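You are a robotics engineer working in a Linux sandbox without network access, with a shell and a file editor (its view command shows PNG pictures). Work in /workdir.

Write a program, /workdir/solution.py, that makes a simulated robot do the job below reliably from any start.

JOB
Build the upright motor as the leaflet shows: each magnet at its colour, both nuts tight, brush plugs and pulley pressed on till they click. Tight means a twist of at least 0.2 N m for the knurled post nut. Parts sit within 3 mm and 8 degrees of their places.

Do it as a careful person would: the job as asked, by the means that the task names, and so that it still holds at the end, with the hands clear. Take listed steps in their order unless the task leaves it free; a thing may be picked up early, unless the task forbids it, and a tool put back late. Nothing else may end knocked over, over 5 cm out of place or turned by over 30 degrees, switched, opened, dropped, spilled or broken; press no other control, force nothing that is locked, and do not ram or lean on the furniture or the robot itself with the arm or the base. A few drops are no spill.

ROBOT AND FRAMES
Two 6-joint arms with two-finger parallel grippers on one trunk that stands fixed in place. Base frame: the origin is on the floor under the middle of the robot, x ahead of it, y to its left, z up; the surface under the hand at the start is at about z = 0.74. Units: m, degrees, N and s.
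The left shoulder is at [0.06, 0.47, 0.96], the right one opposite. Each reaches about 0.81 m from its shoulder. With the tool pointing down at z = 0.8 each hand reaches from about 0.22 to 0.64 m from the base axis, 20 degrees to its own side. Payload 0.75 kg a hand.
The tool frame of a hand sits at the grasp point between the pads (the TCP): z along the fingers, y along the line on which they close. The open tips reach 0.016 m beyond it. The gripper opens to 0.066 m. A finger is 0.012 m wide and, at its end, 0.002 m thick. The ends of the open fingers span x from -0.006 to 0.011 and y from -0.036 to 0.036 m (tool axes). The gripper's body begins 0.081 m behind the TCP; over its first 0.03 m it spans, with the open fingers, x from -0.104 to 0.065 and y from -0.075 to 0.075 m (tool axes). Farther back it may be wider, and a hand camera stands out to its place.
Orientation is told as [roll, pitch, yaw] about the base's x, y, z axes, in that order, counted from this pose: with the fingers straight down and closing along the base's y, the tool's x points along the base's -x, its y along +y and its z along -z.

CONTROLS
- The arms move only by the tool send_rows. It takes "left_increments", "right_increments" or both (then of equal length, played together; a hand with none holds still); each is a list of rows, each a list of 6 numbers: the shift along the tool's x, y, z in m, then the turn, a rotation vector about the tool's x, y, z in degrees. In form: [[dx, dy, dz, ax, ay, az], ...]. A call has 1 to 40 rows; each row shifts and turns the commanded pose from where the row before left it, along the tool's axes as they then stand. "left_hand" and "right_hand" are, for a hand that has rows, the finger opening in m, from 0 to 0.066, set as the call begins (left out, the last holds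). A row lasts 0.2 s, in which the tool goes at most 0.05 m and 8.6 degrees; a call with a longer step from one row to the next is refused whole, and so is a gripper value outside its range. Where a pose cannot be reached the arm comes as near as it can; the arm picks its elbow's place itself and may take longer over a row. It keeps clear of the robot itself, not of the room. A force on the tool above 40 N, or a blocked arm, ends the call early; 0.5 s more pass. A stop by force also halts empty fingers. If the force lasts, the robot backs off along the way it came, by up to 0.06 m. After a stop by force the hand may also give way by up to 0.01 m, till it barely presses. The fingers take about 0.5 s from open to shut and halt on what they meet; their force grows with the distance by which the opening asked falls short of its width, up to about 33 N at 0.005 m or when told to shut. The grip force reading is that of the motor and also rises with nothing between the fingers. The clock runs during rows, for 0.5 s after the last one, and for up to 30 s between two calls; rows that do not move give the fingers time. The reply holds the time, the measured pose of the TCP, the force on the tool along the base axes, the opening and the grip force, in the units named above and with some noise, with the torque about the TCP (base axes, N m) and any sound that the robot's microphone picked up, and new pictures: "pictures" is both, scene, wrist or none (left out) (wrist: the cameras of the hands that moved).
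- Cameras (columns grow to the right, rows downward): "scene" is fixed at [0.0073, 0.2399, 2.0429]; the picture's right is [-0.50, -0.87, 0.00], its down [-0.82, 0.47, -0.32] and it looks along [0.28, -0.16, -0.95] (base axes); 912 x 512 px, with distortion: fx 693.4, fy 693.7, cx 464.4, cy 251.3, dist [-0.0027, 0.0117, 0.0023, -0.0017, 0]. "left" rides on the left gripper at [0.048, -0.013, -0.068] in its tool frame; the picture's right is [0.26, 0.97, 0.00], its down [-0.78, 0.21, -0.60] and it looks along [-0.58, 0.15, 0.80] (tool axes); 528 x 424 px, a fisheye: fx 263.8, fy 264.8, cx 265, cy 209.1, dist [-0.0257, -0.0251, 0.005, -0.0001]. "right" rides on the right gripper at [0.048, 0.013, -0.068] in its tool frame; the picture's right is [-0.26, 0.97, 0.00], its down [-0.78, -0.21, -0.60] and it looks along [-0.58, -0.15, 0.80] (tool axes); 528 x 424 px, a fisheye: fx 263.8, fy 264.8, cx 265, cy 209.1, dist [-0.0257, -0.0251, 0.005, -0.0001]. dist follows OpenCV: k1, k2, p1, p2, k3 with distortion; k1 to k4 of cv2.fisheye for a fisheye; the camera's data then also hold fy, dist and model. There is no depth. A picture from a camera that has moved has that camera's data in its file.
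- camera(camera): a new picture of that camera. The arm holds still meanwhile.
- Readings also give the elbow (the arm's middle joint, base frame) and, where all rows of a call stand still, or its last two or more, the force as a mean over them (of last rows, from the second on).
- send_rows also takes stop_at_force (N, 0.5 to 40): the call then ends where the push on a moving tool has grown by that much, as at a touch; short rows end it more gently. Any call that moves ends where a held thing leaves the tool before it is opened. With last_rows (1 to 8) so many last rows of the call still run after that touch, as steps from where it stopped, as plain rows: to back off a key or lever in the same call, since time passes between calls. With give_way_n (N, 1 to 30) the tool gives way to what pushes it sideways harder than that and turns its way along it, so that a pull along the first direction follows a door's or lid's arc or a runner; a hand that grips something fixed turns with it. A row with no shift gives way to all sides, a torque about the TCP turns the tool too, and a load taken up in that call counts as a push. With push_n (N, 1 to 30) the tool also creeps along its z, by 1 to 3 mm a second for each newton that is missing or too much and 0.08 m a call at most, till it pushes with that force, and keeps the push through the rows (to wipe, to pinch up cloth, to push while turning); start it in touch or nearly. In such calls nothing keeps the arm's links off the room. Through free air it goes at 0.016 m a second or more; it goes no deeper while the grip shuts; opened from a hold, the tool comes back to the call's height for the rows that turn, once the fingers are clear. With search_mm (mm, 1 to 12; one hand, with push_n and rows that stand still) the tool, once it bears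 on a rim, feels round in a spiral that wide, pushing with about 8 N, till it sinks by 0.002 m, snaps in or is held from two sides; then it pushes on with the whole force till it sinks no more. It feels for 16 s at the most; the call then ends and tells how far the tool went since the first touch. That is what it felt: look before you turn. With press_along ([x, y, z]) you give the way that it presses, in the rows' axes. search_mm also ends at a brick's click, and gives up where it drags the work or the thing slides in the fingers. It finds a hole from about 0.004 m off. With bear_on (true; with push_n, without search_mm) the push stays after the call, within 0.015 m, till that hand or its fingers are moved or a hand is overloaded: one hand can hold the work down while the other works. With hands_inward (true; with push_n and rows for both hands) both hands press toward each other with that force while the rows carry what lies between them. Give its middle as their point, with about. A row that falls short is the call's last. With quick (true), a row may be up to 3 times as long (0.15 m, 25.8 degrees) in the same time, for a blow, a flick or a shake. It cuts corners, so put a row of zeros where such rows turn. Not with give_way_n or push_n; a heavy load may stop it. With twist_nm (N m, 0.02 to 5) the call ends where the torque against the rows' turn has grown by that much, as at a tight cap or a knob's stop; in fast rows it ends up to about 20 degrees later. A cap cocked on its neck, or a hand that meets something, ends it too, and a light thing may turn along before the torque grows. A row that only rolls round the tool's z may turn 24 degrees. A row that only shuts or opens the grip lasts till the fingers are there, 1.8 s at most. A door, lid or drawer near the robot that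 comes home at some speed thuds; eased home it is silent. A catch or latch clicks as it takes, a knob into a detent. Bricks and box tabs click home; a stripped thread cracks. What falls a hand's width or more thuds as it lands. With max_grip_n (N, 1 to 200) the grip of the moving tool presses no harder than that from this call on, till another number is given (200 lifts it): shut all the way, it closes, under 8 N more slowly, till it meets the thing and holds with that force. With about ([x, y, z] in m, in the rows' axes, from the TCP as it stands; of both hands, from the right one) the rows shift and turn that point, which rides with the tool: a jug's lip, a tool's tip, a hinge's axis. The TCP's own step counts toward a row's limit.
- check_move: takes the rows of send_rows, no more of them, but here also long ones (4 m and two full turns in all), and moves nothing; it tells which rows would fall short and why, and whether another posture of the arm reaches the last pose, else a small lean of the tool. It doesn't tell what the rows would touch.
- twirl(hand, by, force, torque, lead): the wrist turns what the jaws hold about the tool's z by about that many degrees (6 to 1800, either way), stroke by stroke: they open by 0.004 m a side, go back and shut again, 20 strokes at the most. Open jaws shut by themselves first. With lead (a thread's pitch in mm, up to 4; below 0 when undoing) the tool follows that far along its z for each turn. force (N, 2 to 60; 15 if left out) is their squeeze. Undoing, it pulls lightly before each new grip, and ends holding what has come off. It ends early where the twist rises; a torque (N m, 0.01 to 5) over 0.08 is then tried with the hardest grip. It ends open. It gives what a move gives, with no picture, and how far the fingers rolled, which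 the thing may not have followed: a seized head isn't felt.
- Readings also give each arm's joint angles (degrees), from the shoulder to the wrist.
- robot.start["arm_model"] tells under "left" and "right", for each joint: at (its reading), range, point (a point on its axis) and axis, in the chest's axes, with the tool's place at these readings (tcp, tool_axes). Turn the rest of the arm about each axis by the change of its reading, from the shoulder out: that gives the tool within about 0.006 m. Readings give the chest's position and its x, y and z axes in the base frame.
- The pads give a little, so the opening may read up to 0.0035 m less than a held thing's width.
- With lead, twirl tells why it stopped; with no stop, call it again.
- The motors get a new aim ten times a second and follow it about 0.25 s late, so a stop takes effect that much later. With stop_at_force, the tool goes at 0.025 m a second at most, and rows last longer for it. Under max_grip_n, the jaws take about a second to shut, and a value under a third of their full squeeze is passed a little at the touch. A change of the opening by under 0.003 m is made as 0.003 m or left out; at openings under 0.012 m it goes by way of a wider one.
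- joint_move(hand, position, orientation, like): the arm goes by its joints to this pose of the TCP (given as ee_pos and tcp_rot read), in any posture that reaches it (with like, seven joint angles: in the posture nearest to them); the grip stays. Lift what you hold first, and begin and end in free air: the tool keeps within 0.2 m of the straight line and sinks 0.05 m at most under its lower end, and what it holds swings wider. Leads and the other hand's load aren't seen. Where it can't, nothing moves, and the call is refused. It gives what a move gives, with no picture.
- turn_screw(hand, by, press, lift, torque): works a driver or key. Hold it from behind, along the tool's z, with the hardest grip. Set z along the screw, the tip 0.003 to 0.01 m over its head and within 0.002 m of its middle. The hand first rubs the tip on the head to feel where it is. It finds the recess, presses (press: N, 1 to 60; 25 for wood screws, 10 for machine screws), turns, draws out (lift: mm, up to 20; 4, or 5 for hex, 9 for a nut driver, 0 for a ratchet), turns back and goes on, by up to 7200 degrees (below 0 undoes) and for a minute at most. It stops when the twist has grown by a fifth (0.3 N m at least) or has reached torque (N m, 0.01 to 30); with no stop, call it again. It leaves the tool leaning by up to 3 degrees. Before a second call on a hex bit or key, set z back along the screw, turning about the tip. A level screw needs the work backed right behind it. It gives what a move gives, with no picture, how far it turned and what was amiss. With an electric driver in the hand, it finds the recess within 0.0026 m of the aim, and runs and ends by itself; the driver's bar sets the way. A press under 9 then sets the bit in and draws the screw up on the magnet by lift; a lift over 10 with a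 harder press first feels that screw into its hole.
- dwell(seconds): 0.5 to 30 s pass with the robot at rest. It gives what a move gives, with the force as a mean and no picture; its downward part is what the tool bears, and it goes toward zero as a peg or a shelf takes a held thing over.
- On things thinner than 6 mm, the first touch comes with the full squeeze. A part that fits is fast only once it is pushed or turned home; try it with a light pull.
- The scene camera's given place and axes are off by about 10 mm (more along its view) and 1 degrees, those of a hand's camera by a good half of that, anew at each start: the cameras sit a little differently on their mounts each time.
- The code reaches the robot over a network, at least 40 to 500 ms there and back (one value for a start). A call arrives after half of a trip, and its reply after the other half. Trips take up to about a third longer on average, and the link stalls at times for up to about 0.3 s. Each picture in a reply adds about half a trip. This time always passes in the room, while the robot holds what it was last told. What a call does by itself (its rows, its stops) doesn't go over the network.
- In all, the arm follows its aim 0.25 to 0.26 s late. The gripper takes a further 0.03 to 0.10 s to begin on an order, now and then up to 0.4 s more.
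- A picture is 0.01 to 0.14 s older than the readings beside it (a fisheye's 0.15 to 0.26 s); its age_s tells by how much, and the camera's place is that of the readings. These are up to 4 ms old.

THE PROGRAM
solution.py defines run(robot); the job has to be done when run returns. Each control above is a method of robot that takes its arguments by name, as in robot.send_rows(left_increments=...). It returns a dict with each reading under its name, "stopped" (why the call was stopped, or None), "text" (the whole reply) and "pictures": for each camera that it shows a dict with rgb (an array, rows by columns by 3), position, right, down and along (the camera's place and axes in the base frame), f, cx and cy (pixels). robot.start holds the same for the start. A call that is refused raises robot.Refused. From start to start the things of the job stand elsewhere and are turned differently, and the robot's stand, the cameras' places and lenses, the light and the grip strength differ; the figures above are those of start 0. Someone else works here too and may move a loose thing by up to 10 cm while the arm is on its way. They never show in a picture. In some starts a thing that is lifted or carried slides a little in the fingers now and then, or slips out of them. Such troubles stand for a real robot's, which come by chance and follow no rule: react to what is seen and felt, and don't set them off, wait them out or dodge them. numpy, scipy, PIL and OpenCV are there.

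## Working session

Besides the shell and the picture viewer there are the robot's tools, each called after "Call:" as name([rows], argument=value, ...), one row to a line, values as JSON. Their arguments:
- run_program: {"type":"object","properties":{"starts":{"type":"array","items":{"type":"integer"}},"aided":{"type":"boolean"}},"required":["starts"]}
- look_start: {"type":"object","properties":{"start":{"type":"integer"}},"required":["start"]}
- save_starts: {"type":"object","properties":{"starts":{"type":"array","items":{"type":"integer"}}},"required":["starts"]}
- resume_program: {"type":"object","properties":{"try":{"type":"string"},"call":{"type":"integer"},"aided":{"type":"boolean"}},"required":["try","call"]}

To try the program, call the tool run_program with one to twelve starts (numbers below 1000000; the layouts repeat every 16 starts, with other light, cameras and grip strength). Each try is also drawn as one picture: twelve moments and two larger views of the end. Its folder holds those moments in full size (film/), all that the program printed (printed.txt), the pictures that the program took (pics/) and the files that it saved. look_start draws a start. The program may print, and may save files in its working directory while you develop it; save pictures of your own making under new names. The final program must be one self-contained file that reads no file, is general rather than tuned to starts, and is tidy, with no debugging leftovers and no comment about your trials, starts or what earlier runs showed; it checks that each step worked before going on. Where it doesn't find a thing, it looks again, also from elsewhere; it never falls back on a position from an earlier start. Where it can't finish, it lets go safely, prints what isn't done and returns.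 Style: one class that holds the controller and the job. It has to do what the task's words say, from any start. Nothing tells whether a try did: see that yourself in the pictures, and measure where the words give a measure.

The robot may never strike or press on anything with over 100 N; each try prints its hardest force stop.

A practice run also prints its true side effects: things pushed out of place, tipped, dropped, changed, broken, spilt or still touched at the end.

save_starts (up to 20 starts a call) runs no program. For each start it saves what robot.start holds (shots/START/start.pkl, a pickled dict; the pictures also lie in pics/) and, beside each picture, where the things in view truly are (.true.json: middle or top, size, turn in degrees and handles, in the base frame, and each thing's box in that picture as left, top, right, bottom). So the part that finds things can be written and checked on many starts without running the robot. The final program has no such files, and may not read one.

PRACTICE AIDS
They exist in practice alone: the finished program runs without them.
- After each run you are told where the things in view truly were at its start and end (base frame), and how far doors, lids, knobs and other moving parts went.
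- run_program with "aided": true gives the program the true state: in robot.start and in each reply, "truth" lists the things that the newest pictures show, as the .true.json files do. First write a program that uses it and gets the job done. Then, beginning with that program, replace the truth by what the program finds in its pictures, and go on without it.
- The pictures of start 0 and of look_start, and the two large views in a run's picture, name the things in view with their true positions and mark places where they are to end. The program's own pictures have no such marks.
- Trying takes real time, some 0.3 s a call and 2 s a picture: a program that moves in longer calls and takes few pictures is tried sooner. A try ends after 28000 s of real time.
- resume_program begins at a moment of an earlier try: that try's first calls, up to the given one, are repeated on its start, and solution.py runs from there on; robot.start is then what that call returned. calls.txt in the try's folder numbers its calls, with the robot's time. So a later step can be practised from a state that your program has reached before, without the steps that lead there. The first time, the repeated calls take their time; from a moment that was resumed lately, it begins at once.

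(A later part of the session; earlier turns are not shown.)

Call:
run_program(starts=[215,208,211,217,218,223], aided=true)

```text
start 215: the program ran to its end; ended at 995 s after 330 calls; force stops 0; side effects: none; picture: runs/051_start215/film.png
truly, at the start (base frame, m): steel yoke ring middle [0.29, -0.111, 0.756], turned -84.0 degrees; red magnet middle [0.34, 0.04, 0.759], turned 112.0 degrees; blue magnet middle [0.307, 0.086, 0.759], turned 60.0 degrees; copper armature middle [0.567, -0.31, 0.789], turned -177.0 degrees; white thrust collar middle [0.585, -0.041, 0.744], turned -95.0 degrees; brown bearing bridge middle [0.493, 0.092, 0.744], turned -93.0 degrees; knurled post nut middle [0.368, -0.209, 0.746], turned -73.0 degrees; knurled post nut middle [0.286, -0.245, 0.746], turned 156.0 degrees; black brush plug middle [0.568, -0.084, 0.746], turned -121.0 degrees; black brush plug middle [0.444, -0.195, 0.746], turned -99.0 degrees; yellow drive pulley middle [0.384, -0.293, 0.746], turned -133.0 degrees; motor foot middle [0.4, -0.09, 0.786], turned -90.0 degrees; blue mailer right inner wall middle [0.377, 0.236, 0.741], turned to 0.0 degrees (shut 90.0, open 0.0); blue mailer right wall top middle [0.377, 0.27, 0.741], turned to 0.0 degrees (shut 90.0, open 0.0); drilled parts block middle [0.535, -0.19, 0.751], turned -90.0 degrees; blue mailer right outer wall middle [0.377, 0.305, 0.741], turned to 0.0 degrees (shut 90.0, open 0.0)
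truly, at the end (base frame, m): steel yoke ring middle [0.29, -0.111, 0.756], turned -84.0 degrees; red magnet middle [0.459, -0.267, 0.746], turned -88.0 degrees; blue magnet middle [0.341, 0.058, 0.746], turned -73.0 degrees; copper armature middle [0.567, -0.31, 0.789], turned -177.0 degrees; white thrust collar middle [0.585, -0.041, 0.744], turned -95.0 degrees; brown bearing bridge middle [0.493, 0.092, 0.744], turned -93.0 degrees; knurled post nut middle [0.368, -0.209, 0.746], turned -73.0 degrees; knurled post nut middle [0.286, -0.245, 0.746], turned 156.0 degrees; black brush plug middle [0.568, -0.084, 0.746], turned -121.0 degrees; black brush plug middle [0.444, -0.195, 0.746], turned -99.0 degrees; yellow drive pulley middle [0.384, -0.293, 0.746], turned -133.0 degrees; motor foot middle [0.4, -0.09, 0.786], turned -90.0 degrees; blue mailer right inner wall middle [0.377, 0.236, 0.741], turned to 0.0 degrees (shut 90.0, open 0.0); blue mailer right wall top middle [0.377, 0.27, 0.741], turned to 0.0 degrees (shut 90.0, open 0.0); blue mailer right outer wall middle [0.377, 0.305, 0.741], turned to 0.0 degrees (shut 90.0, open 0.0); blue mailer right front ear middle [0.285, 0.313, 0.741], turned to -0.0 degrees (shut 90.0, open 0.0)
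truly, parts that move: blue mailer right inner wall turns from 90 (shut) to 0 (open) degrees: 0 at the start, 0 to 0 on the way, 0 at the end; blue mailer right wall top turns from 90 (shut) to 0 (open) degrees: 0 at the start, 0 to 0 on the way, 0 at the end; blue mailer right outer wall turns from 90 (shut) to 0 (open) degrees: 0 at the start, 0 to 0 on the way, 0 at the end; blue mailer right front ear turns from 90 (shut) to 0 (open) degrees: -0 at the start, -0 to -0 on the way, -0 at the end; blue mailer front wall turns from 90 (shut) to 0 (open) degrees: 0 at the start, 0 to 0 on the way, 0 at the end; blue mailer left front ear turns from 90 (shut) to 0 (open) degrees: -0 at the start, -0 to -0 on the way, -0 at the end; blue mailer right back ear turns from 90 (shut) to 0 (open) degrees: 0 at the start, 0 to 0 on the way, 0 at the end; blue mailer right lid wing turns from 90 (shut) to 0 (open) degrees: 0 at the start, 0 to 0 on the way, 0 at the end
time 994.4 calls 331

start 208: the program ran to its end; ended at 376 s after 123 calls; force stops 0; side effects: none; picture: runs/051_start208/film.png
truly, at the start (base frame, m): steel yoke ring middle [0.431, 0.235, 0.756], turned 164.0 degrees; red magnet middle [0.285, 0.132, 0.759], turned 174.0 degrees; blue magnet middle [0.29, 0.217, 0.759], turned -110.0 degrees; copper armature middle [0.4, -0.154, 0.789], turned 65.0 degrees; white thrust collar middle [0.383, -0.101, 0.744], turned -161.0 degrees; brown bearing bridge middle [0.582, 0.254, 0.744], turned -86.0 degrees; knurled post nut middle [0.24, -0.024, 0.746], turned -50.0 degrees; knurled post nut middle [0.289, -0.122, 0.746], turned 43.0 degrees; black brush plug middle [0.552, 0.074, 0.746], turned 16.0 degrees; black brush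 plug middle [0.405, -0.055, 0.746], turned 123.0 degrees; yellow drive pulley middle [0.454, -0.107, 0.746], turned -49.0 degrees; motor foot middle [0.4, 0.06, 0.786], turned -90.0 degrees; blue mailer right inner wall middle [0.377, 0.386, 0.741], turned to 0.0 degrees (shut 90.0, open 0.0); blue mailer right wall top middle [0.377, 0.42, 0.741], turned to 0.0 degrees (shut 90.0, open 0.0); drilled parts block middle [0.535, -0.04, 0.751], turned -90.0 degrees; blue mailer right outer wall middle [0.377, 0.455, 0.741], turned to 0.0 degrees (shut 90.0, open 0.0)
truly, at the end (base frame, m): steel yoke ring middle [0.431, 0.235, 0.756], turned 164.0 degrees; red magnet middle [0.285, 0.132, 0.759], turned 174.0 degrees; blue magnet middle [0.307, 0.211, 0.746], turned -18.0 degrees; copper armature middle [0.4, -0.154, 0.789], turned 65.0 degrees; white thrust collar middle [0.383, -0.101, 0.744], turned -161.0 degrees; brown bearing bridge middle [0.582, 0.254, 0.744], turned -86.0 degrees; knurled post nut middle [0.24, -0.024, 0.746], turned -50.0 degrees; knurled post nut middle [0.289, -0.122, 0.746], turned 43.0 degrees; black brush plug middle [0.552, 0.074, 0.746], turned 16.0 degrees; black brush plug middle [0.405, -0.055, 0.746], turned 123.0 degrees; yellow drive pulley middle [0.454, -0.107, 0.746], turned -49.0 degrees; blue mailer right inner wall middle [0.377, 0.386, 0.741], turned to 0.0 degrees (shut 90.0, open 0.0); motor foot middle [0.4, 0.06, 0.786], turned -90.0 degrees; blue mailer right wall top middle [0.377, 0.42, 0.741], turned to 0.0 degrees (shut 90.0, open 0.0); blue mailer right outer wall middle [0.377, 0.455, 0.741], turned to 0.0 degrees (shut 90.0, open 0.0); blue mailer right front ear middle [0.285, 0.463, 0.741], turned to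 -0.0 degrees (shut 90.0, open 0.0)
truly, parts that move: blue mailer right inner wall turns from 90 (shut) to 0 (open) degrees: 0 at the start, 0 to 0 on the way, 0 at the end; blue mailer right wall top turns from 90 (shut) to 0 (open) degrees: 0 at the start, 0 to 0 on the way, 0 at the end; blue mailer right outer wall turns from 90 (shut) to 0 (open) degrees: 0 at the start, 0 to 0 on the way, 0 at the end; blue mailer right front ear turns from 90 (shut) to 0 (open) degrees: -0 at the start, -0 to -0 on the way, -0 at the end; blue mailer right back ear turns from 90 (shut) to 0 (open) degrees: 0 at the start, 0 to 0 on the way, 0 at the end; blue mailer right lid wing turns from 90 (shut) to 0 (open) degrees: 0 at the start, 0 to 0 on the way, 0 at the end
time 375.6 calls 124

start 211: the program ran to its end; ended at 1306 s after 388 calls; force stops 0; side effects: none; picture: runs/051_start211/film.png
truly, at the start (base frame, m): steel yoke ring middle [0.33, 0.095, 0.756], turned 106.0 degrees; red magnet middle [0.369, 0.251, 0.759], turned -68.0 degrees; blue magnet middle [0.432, 0.161, 0.759], turned -71.0 degrees; copper armature middle [0.427, 0.267, 0.789], turned -91.0 degrees; white thrust collar middle [0.32, 0.011, 0.744], turned -51.0 degrees; brown bearing bridge middle [0.568, 0.235, 0.744], turned -121.0 degrees; knurled post nut middle [0.388, -0.074, 0.746], turned 125.0 degrees; knurled post nut middle [0.337, -0.056, 0.746], turned -14.0 degrees; black brush plug middle [0.512, -0.05, 0.746], turned 151.0 degrees; black brush plug middle [0.47, -0.067, 0.746], turned -77.0 degrees; yellow drive pulley middle [0.339, -0.154, 0.746], turned -6.0 degrees; motor foot middle [0.45, 0.06, 0.786], turned -90.0 degrees; drilled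 parts block middle [0.552, -0.028, 0.751], turned -82.0 degrees; blue mailer right inner wall middle [0.427, 0.386, 0.741], turned to 0.0 degrees (shut 90.0, open 0.0); blue mailer right wall top middle [0.427, 0.42, 0.741], turned to 0.0 degrees (shut 90.0, open 0.0); blue mailer right front ear middle [0.335, 0.463, 0.741], turned to -0.0 degrees (shut 90.0, open 0.0)
truly, at the end (base frame, m): steel yoke ring middle [0.33, 0.095, 0.756], turned 106.0 degrees; red magnet middle [0.359, 0.179, 0.746], turned -24.0 degrees; blue magnet middle [0.478, 0.181, 0.746], turned -64.0 degrees; copper armature middle [0.427, 0.267, 0.789], turned -91.0 degrees; white thrust collar middle [0.32, 0.011, 0.744], turned -51.0 degrees; brown bearing bridge middle [0.568, 0.235, 0.744], turned -121.0 degrees; knurled post nut middle [0.388, -0.074, 0.746], turned 125.0 degrees; knurled post nut middle [0.337, -0.056, 0.746], turned -14.0 degrees; black brush plug middle [0.512, -0.05, 0.746], turned 151.0 degrees; black brush plug middle [0.47, -0.067, 0.746], turned -77.0 degrees; yellow drive pulley middle [0.339, -0.154, 0.746], turned -6.0 degrees; motor foot middle [0.45, 0.06, 0.786], turned -90.0 degrees; blue mailer right inner wall middle [0.427, 0.386, 0.741], turned to 0.0 degrees (shut 90.0, open 0.0); drilled parts block middle [0.552, -0.028, 0.751], turned -82.0 degrees; blue mailer right wall top middle [0.427, 0.42, 0.741], turned to 0.0 degrees (shut 90.0, open 0.0); blue mailer right outer wall middle [0.427, 0.455, 0.741], turned to 0.0 degrees (shut 90.0, open 0.0)
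truly, parts that move: blue mailer right inner wall turns from 90 (shut) to 0 (open) degrees: 0 at the start, 0 to 0 on the way, 0 at the end; blue mailer right wall top turns from 90 (shut) to 0 (open) degrees: 0 at the start, 0 to 0 on the way, 0 at the end; blue mailer right front ear turns from 90 (shut) to 0 (open) degrees: -0 at the start, -0 to -0 on the way, -0 at the end; blue mailer right outer wall turns from 90 (shut) to 0 (open) degrees: 0 at the start, 0 to 0 on the way, 0 at the end; blue mailer front wall turns from 90 (shut) to 0 (open) degrees: 0 at the start, 0 to 0 on the way, 0 at the end; blue mailer right back ear turns from 90 (shut) to 0 (open) degrees: 0 at the start, 0 to 0 on the way, 0 at the end; blue mailer right lid wing turns from 90 (shut) to 0 (open) degrees: 0 at the start, 0 to 0 on the way, 0 at the end
time 1305.7 calls 389

start 217: the program ran to its end; ended at 933 s after 304 calls; force stops 0; side effects: none; picture: runs/051_start217/film.png
truly, at the start (base frame, m): steel yoke ring middle [0.413, 0.035, 0.756], turned -66.0 degrees; red magnet middle [0.321, 0.116, 0.759], turned 63.0 degrees; blue magnet middle [0.295, -0.019, 0.759], turned 26.0 degrees; copper armature middle [0.357, -0.229, 0.789], turned -50.0 degrees; white thrust collar middle [0.295, -0.169, 0.744], turned -121.0 degrees; brown bearing bridge middle [0.572, 0.007, 0.744], turned -50.0 degrees; knurled post nut middle [0.311, -0.116, 0.746], turned -106.0 degrees; knurled post nut middle [0.385, -0.298, 0.746], turned -3.0 degrees; black brush plug middle [0.478, -0.191, 0.746], turned -141.0 degrees; black brush plug middle [0.468, -0.315, 0.746], turned -63.0 degrees; yellow drive pulley middle [0.429, -0.247, 0.746], turned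 14.0 degrees; motor foot middle [0.45, -0.09, 0.786], turned -90.0 degrees; blue mailer right inner wall middle [0.427, 0.236, 0.741], turned to 0.0 degrees (shut 90.0, open 0.0); drilled parts block middle [0.585, -0.19, 0.751], turned -90.0 degrees; blue mailer right wall top middle [0.427, 0.27, 0.741], turned to 0.0 degrees (shut 90.0, open 0.0); blue mailer right front ear middle [0.335, 0.313, 0.741], turned to -0.0 degrees (shut 90.0, open 0.0)
truly, at the end (base frame, m): steel yoke ring middle [0.413, 0.035, 0.756], turned -66.0 degrees; red magnet middle [0.318, 0.101, 0.746], turned 139.0 degrees; blue magnet middle [0.33, -0.031, 0.746], turned -175.0 degrees; copper armature middle [0.357, -0.229, 0.789], turned -50.0 degrees; white thrust collar middle [0.295, -0.169, 0.744], turned -121.0 degrees; brown bearing bridge middle [0.572, 0.007, 0.744], turned -50.0 degrees; knurled post nut middle [0.311, -0.116, 0.746], turned -106.0 degrees; knurled post nut middle [0.385, -0.298, 0.746], turned -3.0 degrees; black brush plug middle [0.478, -0.191, 0.746], turned -141.0 degrees; black brush plug middle [0.468, -0.315, 0.746], turned -63.0 degrees; yellow drive pulley middle [0.429, -0.247, 0.746], turned 14.0 degrees; motor foot middle [0.45, -0.09, 0.786], turned -90.0 degrees; blue mailer right inner wall middle [0.427, 0.236, 0.741], turned to 0.0 degrees (shut 90.0, open 0.0); blue mailer right wall top middle [0.427, 0.27, 0.741], turned to 0.0 degrees (shut 90.0, open 0.0); drilled parts block middle [0.585, -0.19, 0.751], turned -90.0 degrees; blue mailer right front ear middle [0.335, 0.313, 0.741], turned to -0.0 degrees (shut 90.0, open 0.0)
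truly, parts that move: blue mailer right inner wall turns from 90 (shut) to 0 (open) degrees: 0 at the start, 0 to 0 on the way, 0 at the end; blue mailer right wall top turns from 90 (shut) to 0 (open) degrees: 0 at the start, 0 to 0 on the way, 0 at the end; blue mailer right front ear turns from 90 (shut) to 0 (open) degrees: -0 at the start, -0 to -0 on the way, -0 at the end; blue mailer right outer wall turns from 90 (shut) to 0 (open) degrees: 0 at the start, 0 to 0 on the way, 0 at the end; blue mailer front wall turns from 90 (shut) to 0 (open) degrees: 0 at the start, 0 to 0 on the way, 0 at the end; blue mailer left front ear turns from 90 (shut) to 0 (open) degrees: -0 at the start, -0 to -0 on the way, -0 at the end; blue mailer right back ear turns from 90 (shut) to 0 (open) degrees: 0 at the start, 0 to 0 on the way, 0 at the end; blue mailer right lid wing turns from 90 (shut) to 0 (open) degrees: 0 at the start, 0 to 0 on the way, 0 at the end
time 932.5 calls 305

start 218: the program ran to its end; ended at 947 s after 312 calls; force stops 0; side effects: e2 south is still touched; picture: runs/051_start218/film.png
truly, at the start (base frame, m): steel yoke ring middle [0.546, 0.088, 0.756], turned 78.0 degrees; red magnet middle [0.361, 0.14, 0.759], turned 66.0 degrees; blue magnet middle [0.262, 0.144, 0.759], turned 158.0 degrees; copper armature middle [0.42, -0.129, 0.789], turned -120.0 degrees; white thrust collar middle [0.319, 0.019, 0.744], turned 106.0 degrees; brown bearing bridge middle [0.44, 0.197, 0.744], turned 168.0 degrees; knurled post nut middle [0.359, -0.154, 0.746], turned 122.0 degrees; knurled post nut middle [0.306, -0.105, 0.746], turned 169.0 degrees; black brush plug middle [0.572, -0.176, 0.746], turned -122.0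 degrees; black brush plug middle [0.476, -0.107, 0.746], turned -117.0 degrees; yellow drive pulley middle [0.484, -0.188, 0.746], turned 92.0 degrees; motor foot middle [0.4, 0.01, 0.786], turned -90.0 degrees; drilled parts block middle [0.535, -0.09, 0.751], turned -90.0 degrees; blue mailer right inner wall middle [0.377, 0.336, 0.741], turned to 0.0 degrees (shut 90.0, open 0.0); blue mailer right wall top middle [0.377, 0.37, 0.741], turned to 0.0 degrees (shut 90.0, open 0.0); blue mailer right outer wall middle [0.377, 0.405, 0.741], turned to 0.0 degrees (shut 90.0, open 0.0)
truly, at the end (base frame, m): steel yoke ring middle [0.546, 0.088, 0.756], turned 78.0 degrees; red magnet middle [0.369, 0.13, 0.746], turned 150.0 degrees; blue magnet middle [0.261, 0.148, 0.78], turned 158.0 degrees; copper armature middle [0.42, -0.129, 0.789], turned -120.0 degrees; white thrust collar middle [0.319, 0.019, 0.744], turned 106.0 degrees; brown bearing bridge middle [0.44, 0.197, 0.744], turned 168.0 degrees; knurled post nut middle [0.359, -0.154, 0.746], turned 122.0 degrees; knurled post nut middle [0.306, -0.105, 0.746], turned 169.0 degrees; black brush plug middle [0.572, -0.176, 0.746], turned -122.0 degrees; black brush plug middle [0.476, -0.107, 0.746], turned -117.0 degrees; yellow drive pulley middle [0.484, -0.188, 0.746], turned 92.0 degrees; motor foot middle [0.4, 0.01, 0.786], turned -90.0 degrees; blue mailer right inner wall middle [0.377, 0.336, 0.741], turned to 0.0 degrees (shut 90.0, open 0.0); blue mailer right wall top middle [0.377, 0.37, 0.741], turned to 0.0 degrees (shut 90.0, open 0.0); blue mailer right front ear middle [0.285, 0.413, 0.741], turned to -0.0 degrees (shut 90.0, open 0.0); blue mailer right outer wall middle [0.377, 0.405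, 0.741], turned to 0.0 degrees (shut 90.0, open 0.0)
truly, parts that move: blue mailer right inner wall turns from 90 (shut) to 0 (open) degrees: 0 at the start, 0 to 0 on the way, 0 at the end; blue mailer right wall top turns from 90 (shut) to 0 (open) degrees: 0 at the start, 0 to 0 on the way, 0 at the end; blue mailer right outer wall turns from 90 (shut) to 0 (open) degrees: 0 at the start, 0 to 0 on the way, 0 at the end; blue mailer right front ear turns from 90 (shut) to 0 (open) degrees: -0 at the start, -0 to -0 on the way, -0 at the end; blue mailer right back ear turns from 90 (shut) to 0 (open) degrees: 0 at the start, 0 to 0 on the way, 0 at the end; blue mailer front wall turns from 90 (shut) to 0 (open) degrees: 0 at the start, 0 to 0 on the way, 0 at the end; blue mailer right lid wing turns from 90 (shut) to 0 (open) degrees: 0 at the start, 0 to 0 on the way, 0 at the end
time 947.0 calls 313

start 223: the program ran to its end; ended at 949 s after 320 calls; force stops 0; side effects: none; picture: runs/051_start223/film.png
truly, at the start (base frame, m): steel yoke ring middle [0.464, 0.195, 0.756], turned -67.0 degrees; red magnet middle [0.441, 0.276, 0.759], turned 73.0 degrees; blue magnet middle [0.303, 0.107, 0.759], turned -97.0 degrees; copper armature middle [0.498, -0.129, 0.789], turned 131.0 degrees; white thrust collar middle [0.388, 0.289, 0.744], turned -5.0 degrees; brown bearing bridge middle [0.535, 0.179, 0.744], turned -89.0 degrees; knurled post nut middle [0.3, -0.019, 0.746], turned 62.0 degrees; knurled post nut middle [0.321, -0.11, 0.746], turned -96.0 degrees; black brush plug middle [0.571, 0.081, 0.746], turned 94.0 degrees; black brush plug middle [0.521, -0.036, 0.746], turned -21.0 degrees; yellow drive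 pulley middle [0.448, -0.063, 0.746], turned -48.0 degrees; motor foot middle [0.45, 0.06, 0.786], turned -90.0 degrees; blue mailer right inner wall middle [0.427, 0.386, 0.741], turned to 0.0 degrees (shut 90.0, open 0.0); blue mailer right wall top middle [0.427, 0.42, 0.741], turned to 0.0 degrees (shut 90.0, open 0.0); blue mailer right outer wall middle [0.427, 0.455, 0.741], turned to 0.0 degrees (shut 90.0, open 0.0); blue mailer right front ear middle [0.335, 0.463, 0.741], turned to -0.0 degrees (shut 90.0, open 0.0)
truly, at the end (base frame, m): steel yoke ring middle [0.464, 0.195, 0.756], turned -67.0 degrees; red magnet middle [0.377, -0.046, 0.746], turned 54.0 degrees; blue magnet middle [0.327, 0.119, 0.746], turned -78.0 degrees; copper armature middle [0.498, -0.129, 0.789], turned 131.0 degrees; white thrust collar middle [0.388, 0.289, 0.744], turned -5.0 degrees; brown bearing bridge middle [0.535, 0.179, 0.744], turned -89.0 degrees; knurled post nut middle [0.3, -0.019, 0.746], turned 62.0 degrees; knurled post nut middle [0.321, -0.11, 0.746], turned -96.0 degrees; black brush plug middle [0.571, 0.081, 0.746], turned 94.0 degrees; black brush plug middle [0.521, -0.036, 0.746], turned -21.0 degrees; yellow drive pulley middle [0.448, -0.063, 0.746], turned -48.0 degrees; motor foot middle [0.45, 0.06, 0.786], turned -90.0 degrees; drilled parts block middle [0.585, -0.04, 0.751], turned -90.0 degrees; blue mailer right inner wall middle [0.427, 0.386, 0.741], turned to 0.0 degrees (shut 90.0, open 0.0); blue mailer right wall top middle [0.427, 0.42, 0.741], turned to 0.0 degrees (shut 90.0, open 0.0); blue mailer right front ear middle [0.335, 0.463, 0.741], turned to -0.0 degrees (shut 90.0, open 0.0)
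truly, parts that move: blue mailer right inner wall turns from 90 (shut) to 0 (open) degrees: 0 at the start, 0 to 0 on the way, 0 at the end; blue mailer right wall top turns from 90 (shut) to 0 (open) degrees: 0 at the start, 0 to 0 on the way, 0 at the end; blue mailer right outer wall turns from 90 (shut) to 0 (open) degrees: 0 at the start, 0 to 0 on the way, 0 at the end; blue mailer right front ear turns from 90 (shut) to 0 (open) degrees: -0 at the start, -0 to -0 on the way, -0 at the end; blue mailer front wall turns from 90 (shut) to 0 (open) degrees: 0 at the start, 0 to 0 on the way, 0 at the end; blue mailer right back ear turns from 90 (shut) to 0 (open) degrees: 0 at the start, 0 to 0 on the way, 0 at the end; blue mailer right lid wing turns from 90 (shut) to 0 (open) degrees: 0 at the start, 0 to 0 on the way, 0 at the end
time 948.8 calls 321
```

```bash
cd /workdir; for r in runs/051_*; do echo $r; awk '$2=="TRY"{printf "\n%s %s %s r%s b%s lean %.0f:",$1,substr($3,1,1),$5,$6,$7,$9; on=1} $2=="rest"&&on{printf " %s",$4} $2=="shut"&&on{printf " shut %s",$3} $2=="PICKED"{printf " tw %.0f",$4} $2=="LAID"{printf " laid %.0f",$3; on=0} $2=="MISHAP"{printf " !%s",$(NF-1)"_"$NF}' $r/debug.txt | cut -c1-170; echo; done
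```

```text
runs/051_start208
 !is_empty !is_empty !is_empty !is_empty !is_empty !is_empty !is_empty !is_empty !is_empty
74 b arch r0 b0 lean 40: 0.98 0.91 shut 35.4 tw -0 laid -0
104 b arch r0 b0 lean 40: 0.97 0.90 shut 35.2 tw -1 laid -2

runs/051_start211

131 r back r6 b1.5 lean 6: 0.73 0.71 shut 35.3 tw -8 laid -6
158 r back r12 b1.5 lean 40: 0.75 0.73 shut 4.7 !gripped_well
176 r arch r0 b0 lean 0: 0.99 0.93 shut 35.3 tw -1 laid -1
202 r arch r0 b0 lean 0: 0.99 0.92 shut 35.7 tw -1 laid -1
228 r arch r0 b0 lean 0: 0.99 0.92 shut 35.3 tw -0 laid -1
253 r arch r0 b0 lean 0: 0.99 0.90 shut 35.3 tw -1 laid -1
277 r arch r0 b0 lean 0: 0.98 0.91 shut 35.7 tw -1 laid -1
302 r arch r0 b0 lean 0: 0.98 0.93 shut 35.7 tw -1 laid -1 !lay_it
372 b arch r0 b0 lean 0: 0.99 0.95 shut 35.3 tw -0 laid -1

runs/051_start215
 !lay_it
98 r arch r0 b0 lean 40: 0.81 0.63 shut 34.7 tw 1 laid 1
125 r back r6 b1.5 lean 12: 0.97 0.90 shut 35.0 tw 6 laid 8
151 r back r12 b1.5 lean 0: 0.81 0.78 shut 34.7 tw 11 !any_more
171 r back r0 b0 lean 12: 0.95 0.83 shut 7.8 !gripped_well
191 r back r0 b1.5 lean 12: 0.69 0.67 shut 6.6 !gripped_well
212 r back r6 b1.5 lean 6: 0.95 0.83 shut 35.9 tw 3 laid -2
241 r arch r0 b0 lean 0: 0.62 0.53 !it_was 0.86 0.86 shut 35.4
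286 b arch r0 b0 lean 40: 0.99 0.98 shut 35.4 tw -0 laid -0
312 b arch r0 b0 lean 40: 0.97 0.97 shut 35.4 tw -0 laid 0

runs/051_start217

75 r back r0 b0 lean 41: 0.91 0.77 shut 6.6 !gripped_well
96 r back r0 b1.5 lean 16: 0.94 0.91 shut 6.6 !gripped_well
115 r back r6 b1.5 lean 6: 0.00 !it_was
126 r back r12 b1.5 lean 0: 0.70 0.59 shut 7.3 !gripped_well
144 r back r0 b0 lean 12: 0.93 0.81 shut 5.0 !gripped_well
163 r back r0 b1.5 lean 41: 0.79 0.76 shut 5.3 !gripped_well
184 r back r6 b1.5 lean 40: 0.69 0.84 shut 35.3 tw 6 laid 6
212 r back r12 b1.5 lean 0: 0.68 0.66 shut 8.3 !gripped_well 0.63 0.70 shut 35.3
258 b arch r0 b0 lean 0: 0.99 0.88 shut 35.3 tw 0 laid 1
285 b arch r0 b0 lean 40: 0.91 0.89 shut 35.3 tw -0 laid 0

runs/051_start218

73 r back r12 b1.5 lean 0: 0.74 0.89 shut 7.8 !gripped_well
90 r back r0 b0 lean 12: 0.74 0.72 shut 6.7 !gripped_well
109 r back r0 b1.5 lean 16: 0.87 0.79 shut 5.7 !gripped_well
133 r back r6 b1.5 lean 40: 0.87 0.81 shut 35.2 tw 5 laid 6
161 r back r12 b1.5 lean 40: 0.65 0.67 shut 34.5 tw -14 laid -13
187 r back r0 b0 lean 41: 0.66 0.75 shut 35.4 tw 1 laid 0
217 r arch r0 b0 lean 0: 0.83 0.78 shut 33.8 tw -0 !any_more
240 r back r6 b1.5 lean 40: 0.74 0.75 shut 35.2 tw 6 laid 8 !lay_it !lay_it !lay_it

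runs/051_start223

77 r back r12 b1.5 lean 40: 0.81 0.83 shut 34.6 tw -14 laid -16
103 r back r0 b0 lean 12: 0.70 0.85 shut 7.2 !gripped_well
122 r back r0 b1.5 lean 12: 0.97 0.93 shut 35.5 tw -1 laid -1
149 r back r6 b1.5 lean 6: 0.85 0.67 shut 35.5 tw 6 laid 5
174 r back r12 b1.5 lean 40: 0.78 0.76 shut 35.0 tw -13 !any_more
198 r back r0 b0 lean 16: 0.92 0.90 shut 5.8 !gripped_well
218 r arch r0 b0 lean 10: 0.50 !it_was
233 r arch r0 b0 lean 40: 0.88 0.78 shut 34.6 tw 0 !any_more 0.81 0.77 shut 35.3
283 b arch r0 b0 lean 0: 0.99 0.97 shut 35.5 tw -0 laid -1
306 b arch r0 b0 lean 0: 1.00 0.95 shut 35.8 tw -1 laid -1
```

```bash
cd /workdir && ls && wc -l src/*.py && cat dev/lying.py
```

```text
build
dev
pics
py
runs
shots
show
solution.py
src
src_026
src_038
src_042
src_043
src_045
src_048
src_049
src_050
start0
v
   104 src/a_geometry.py
   191 src/b_shapes.py
   249 src/c_vision.py
   236 src/d_parts.py
   426 src/e_control.py
   280 src/f_seeing.py
   352 src/g_handling.py
  1838 total
"""experiment: picks of lying magnets"""
import sys, traceback
sys.path.insert(0, '/workdir/dev')
from rig import Logged, instrument, np
import motor as m
rng = np.random.default_rng()
VARIANTS = [(0, 1.5), (6, 1.5), (12, 1.5), (0, 0)]


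def choose(b, part, carries, starts, slackness=2.5):
    opts = []
    for c in carries:
        s = b.strain(c.hand, starts @ c.grip)
        if s.min() < 9:
            cs, i = b.easiest(c.hand, starts @ c.grip, part, c.width + 8)
            if cs < 9: opts.append((cs, c, starts[i]))
    return opts


def lay(b, hand, part, rest):
    ends = m.equivalents(part.kind, b.free_places(part, rest)).reshape(-1, 4, 4)
    ends = ends[np.abs(ends[:, 1, 3] - b.foot[1, 3]) < 230]
    cost, j = b.easiest(hand, ends @ part.grip, part, part.width + 8, rng.uniform(0, 6, len(ends)))
    if cost == np.inf: raise RuntimeError('nowhere to lay it')
    b.set_down(hand, ends[j]); part.failures.clear()
    part.last_seen, part.pose = part.pose, None


def upset(b, part, rest):
    starts = m.equivalents(part.kind, [part.pose])[0]; ends = m.equivalents(part.kind, b.free_places(part, rest)).reshape(-1, 4, 4)
    opts = choose(b, part, [c for c in m.carries_for(part.kind, True) if c.exact and abs(c.grip[2, 1]) + abs(c.grip[0, 1]) < .01], starts)
    _, plan, plan_start = min(((cs + b.strain(c.hand, ends @ c.grip).min(), c, s) for cs, c, s in opts), key=lambda o: o[0])
    plan.start = plan_start; b.pick(part, plan); lay(b, plan.hand, part, rest)


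def trial(b, part, rest, variant):
    kind = part.kind; b.find(part)
    if m.tilt(part.pose) < 45: return upset(b, part, rest)
    back = part.pose[2, 0] < 0; roll, bias = variant if back else (0, 0)
    kind.rolls = (roll, -roll)
    starts = m.equivalents(kind, [part.pose])[0]; opts = []
    for c in m.carries_for(kind, True):
        if not c.exact: continue
        ok = starts[np.abs((starts @ c.grip)[:, 2, 1]) < (abs(part.pose[2, 1]) + .02 if roll == 0 else abs(part.pose[2, 1]))]
        if len(ok): opts += choose(b, part, [c], ok)
    steep = [o for o in opts if m.tilt(o[2] @ o[1].grip @ m.POINTING_DOWN) > 38]
    if steep and rng.random() < .6: opts = steep
    cs, plan, start = min(opts, key=lambda o: o[0]); plan.start = start
    up = (start @ plan.grip)[:3, 1] @ start[:3, 1] * np.sign(start[2, 1])
    plan.grip = plan.grip @ m.shift(y=bias * np.sign(up))
    b.debug('TRY', None, None, None, (part.name, 'back' if back else 'arch', roll, bias, 'lean', m.tilt(start @ plan.grip @ m.POINTING_DOWN), 'slope', np.degrees((start @ plan.grip)[2, 1]), 'cost', cs))
    b.pick(part, plan)
    b.debug('PICKED', None, None, None, (b.opening(plan.hand), np.degrees(np.arcsin(part.grip[0, 1]))))
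    lay(b, plan.hand, part, rest if back == (rest[2, 0] < 0) else kind.rests[2 - back])
    b.debug('LAID', None, None, None, np.degrees(np.arcsin(part.grip[0, 1])))


def run(robot):
    R = Logged(robot)
    try:
        b = m.MotorBuilder(R); instrument(b, R)
        m.RED_MAGNET.rolls = m.BLUE_MAGNET.rolls = (0,)
        b.find(b.parts['ring']); k = int(rng.integers(4))
        for name, which, n in (('red magnet', 1, 9), ('blue magnet', 2, 3)):
            part = b.parts[name]
            for i in range(n):
                try:
                    b.empty_hands(); k += 1
                    trial(b, part, part.kind.rests[which], VARIANTS[k % 4])
                except (RuntimeError, ValueError) as e:
                    b.debug('MISHAP', None, None, None, e)
        print('time', R.log[-1]['r']['time_s'], 'calls', len(R.log))
    except Exception:
        traceback.print_exc(file=sys.stdout)
    finally:
        R.save()
```

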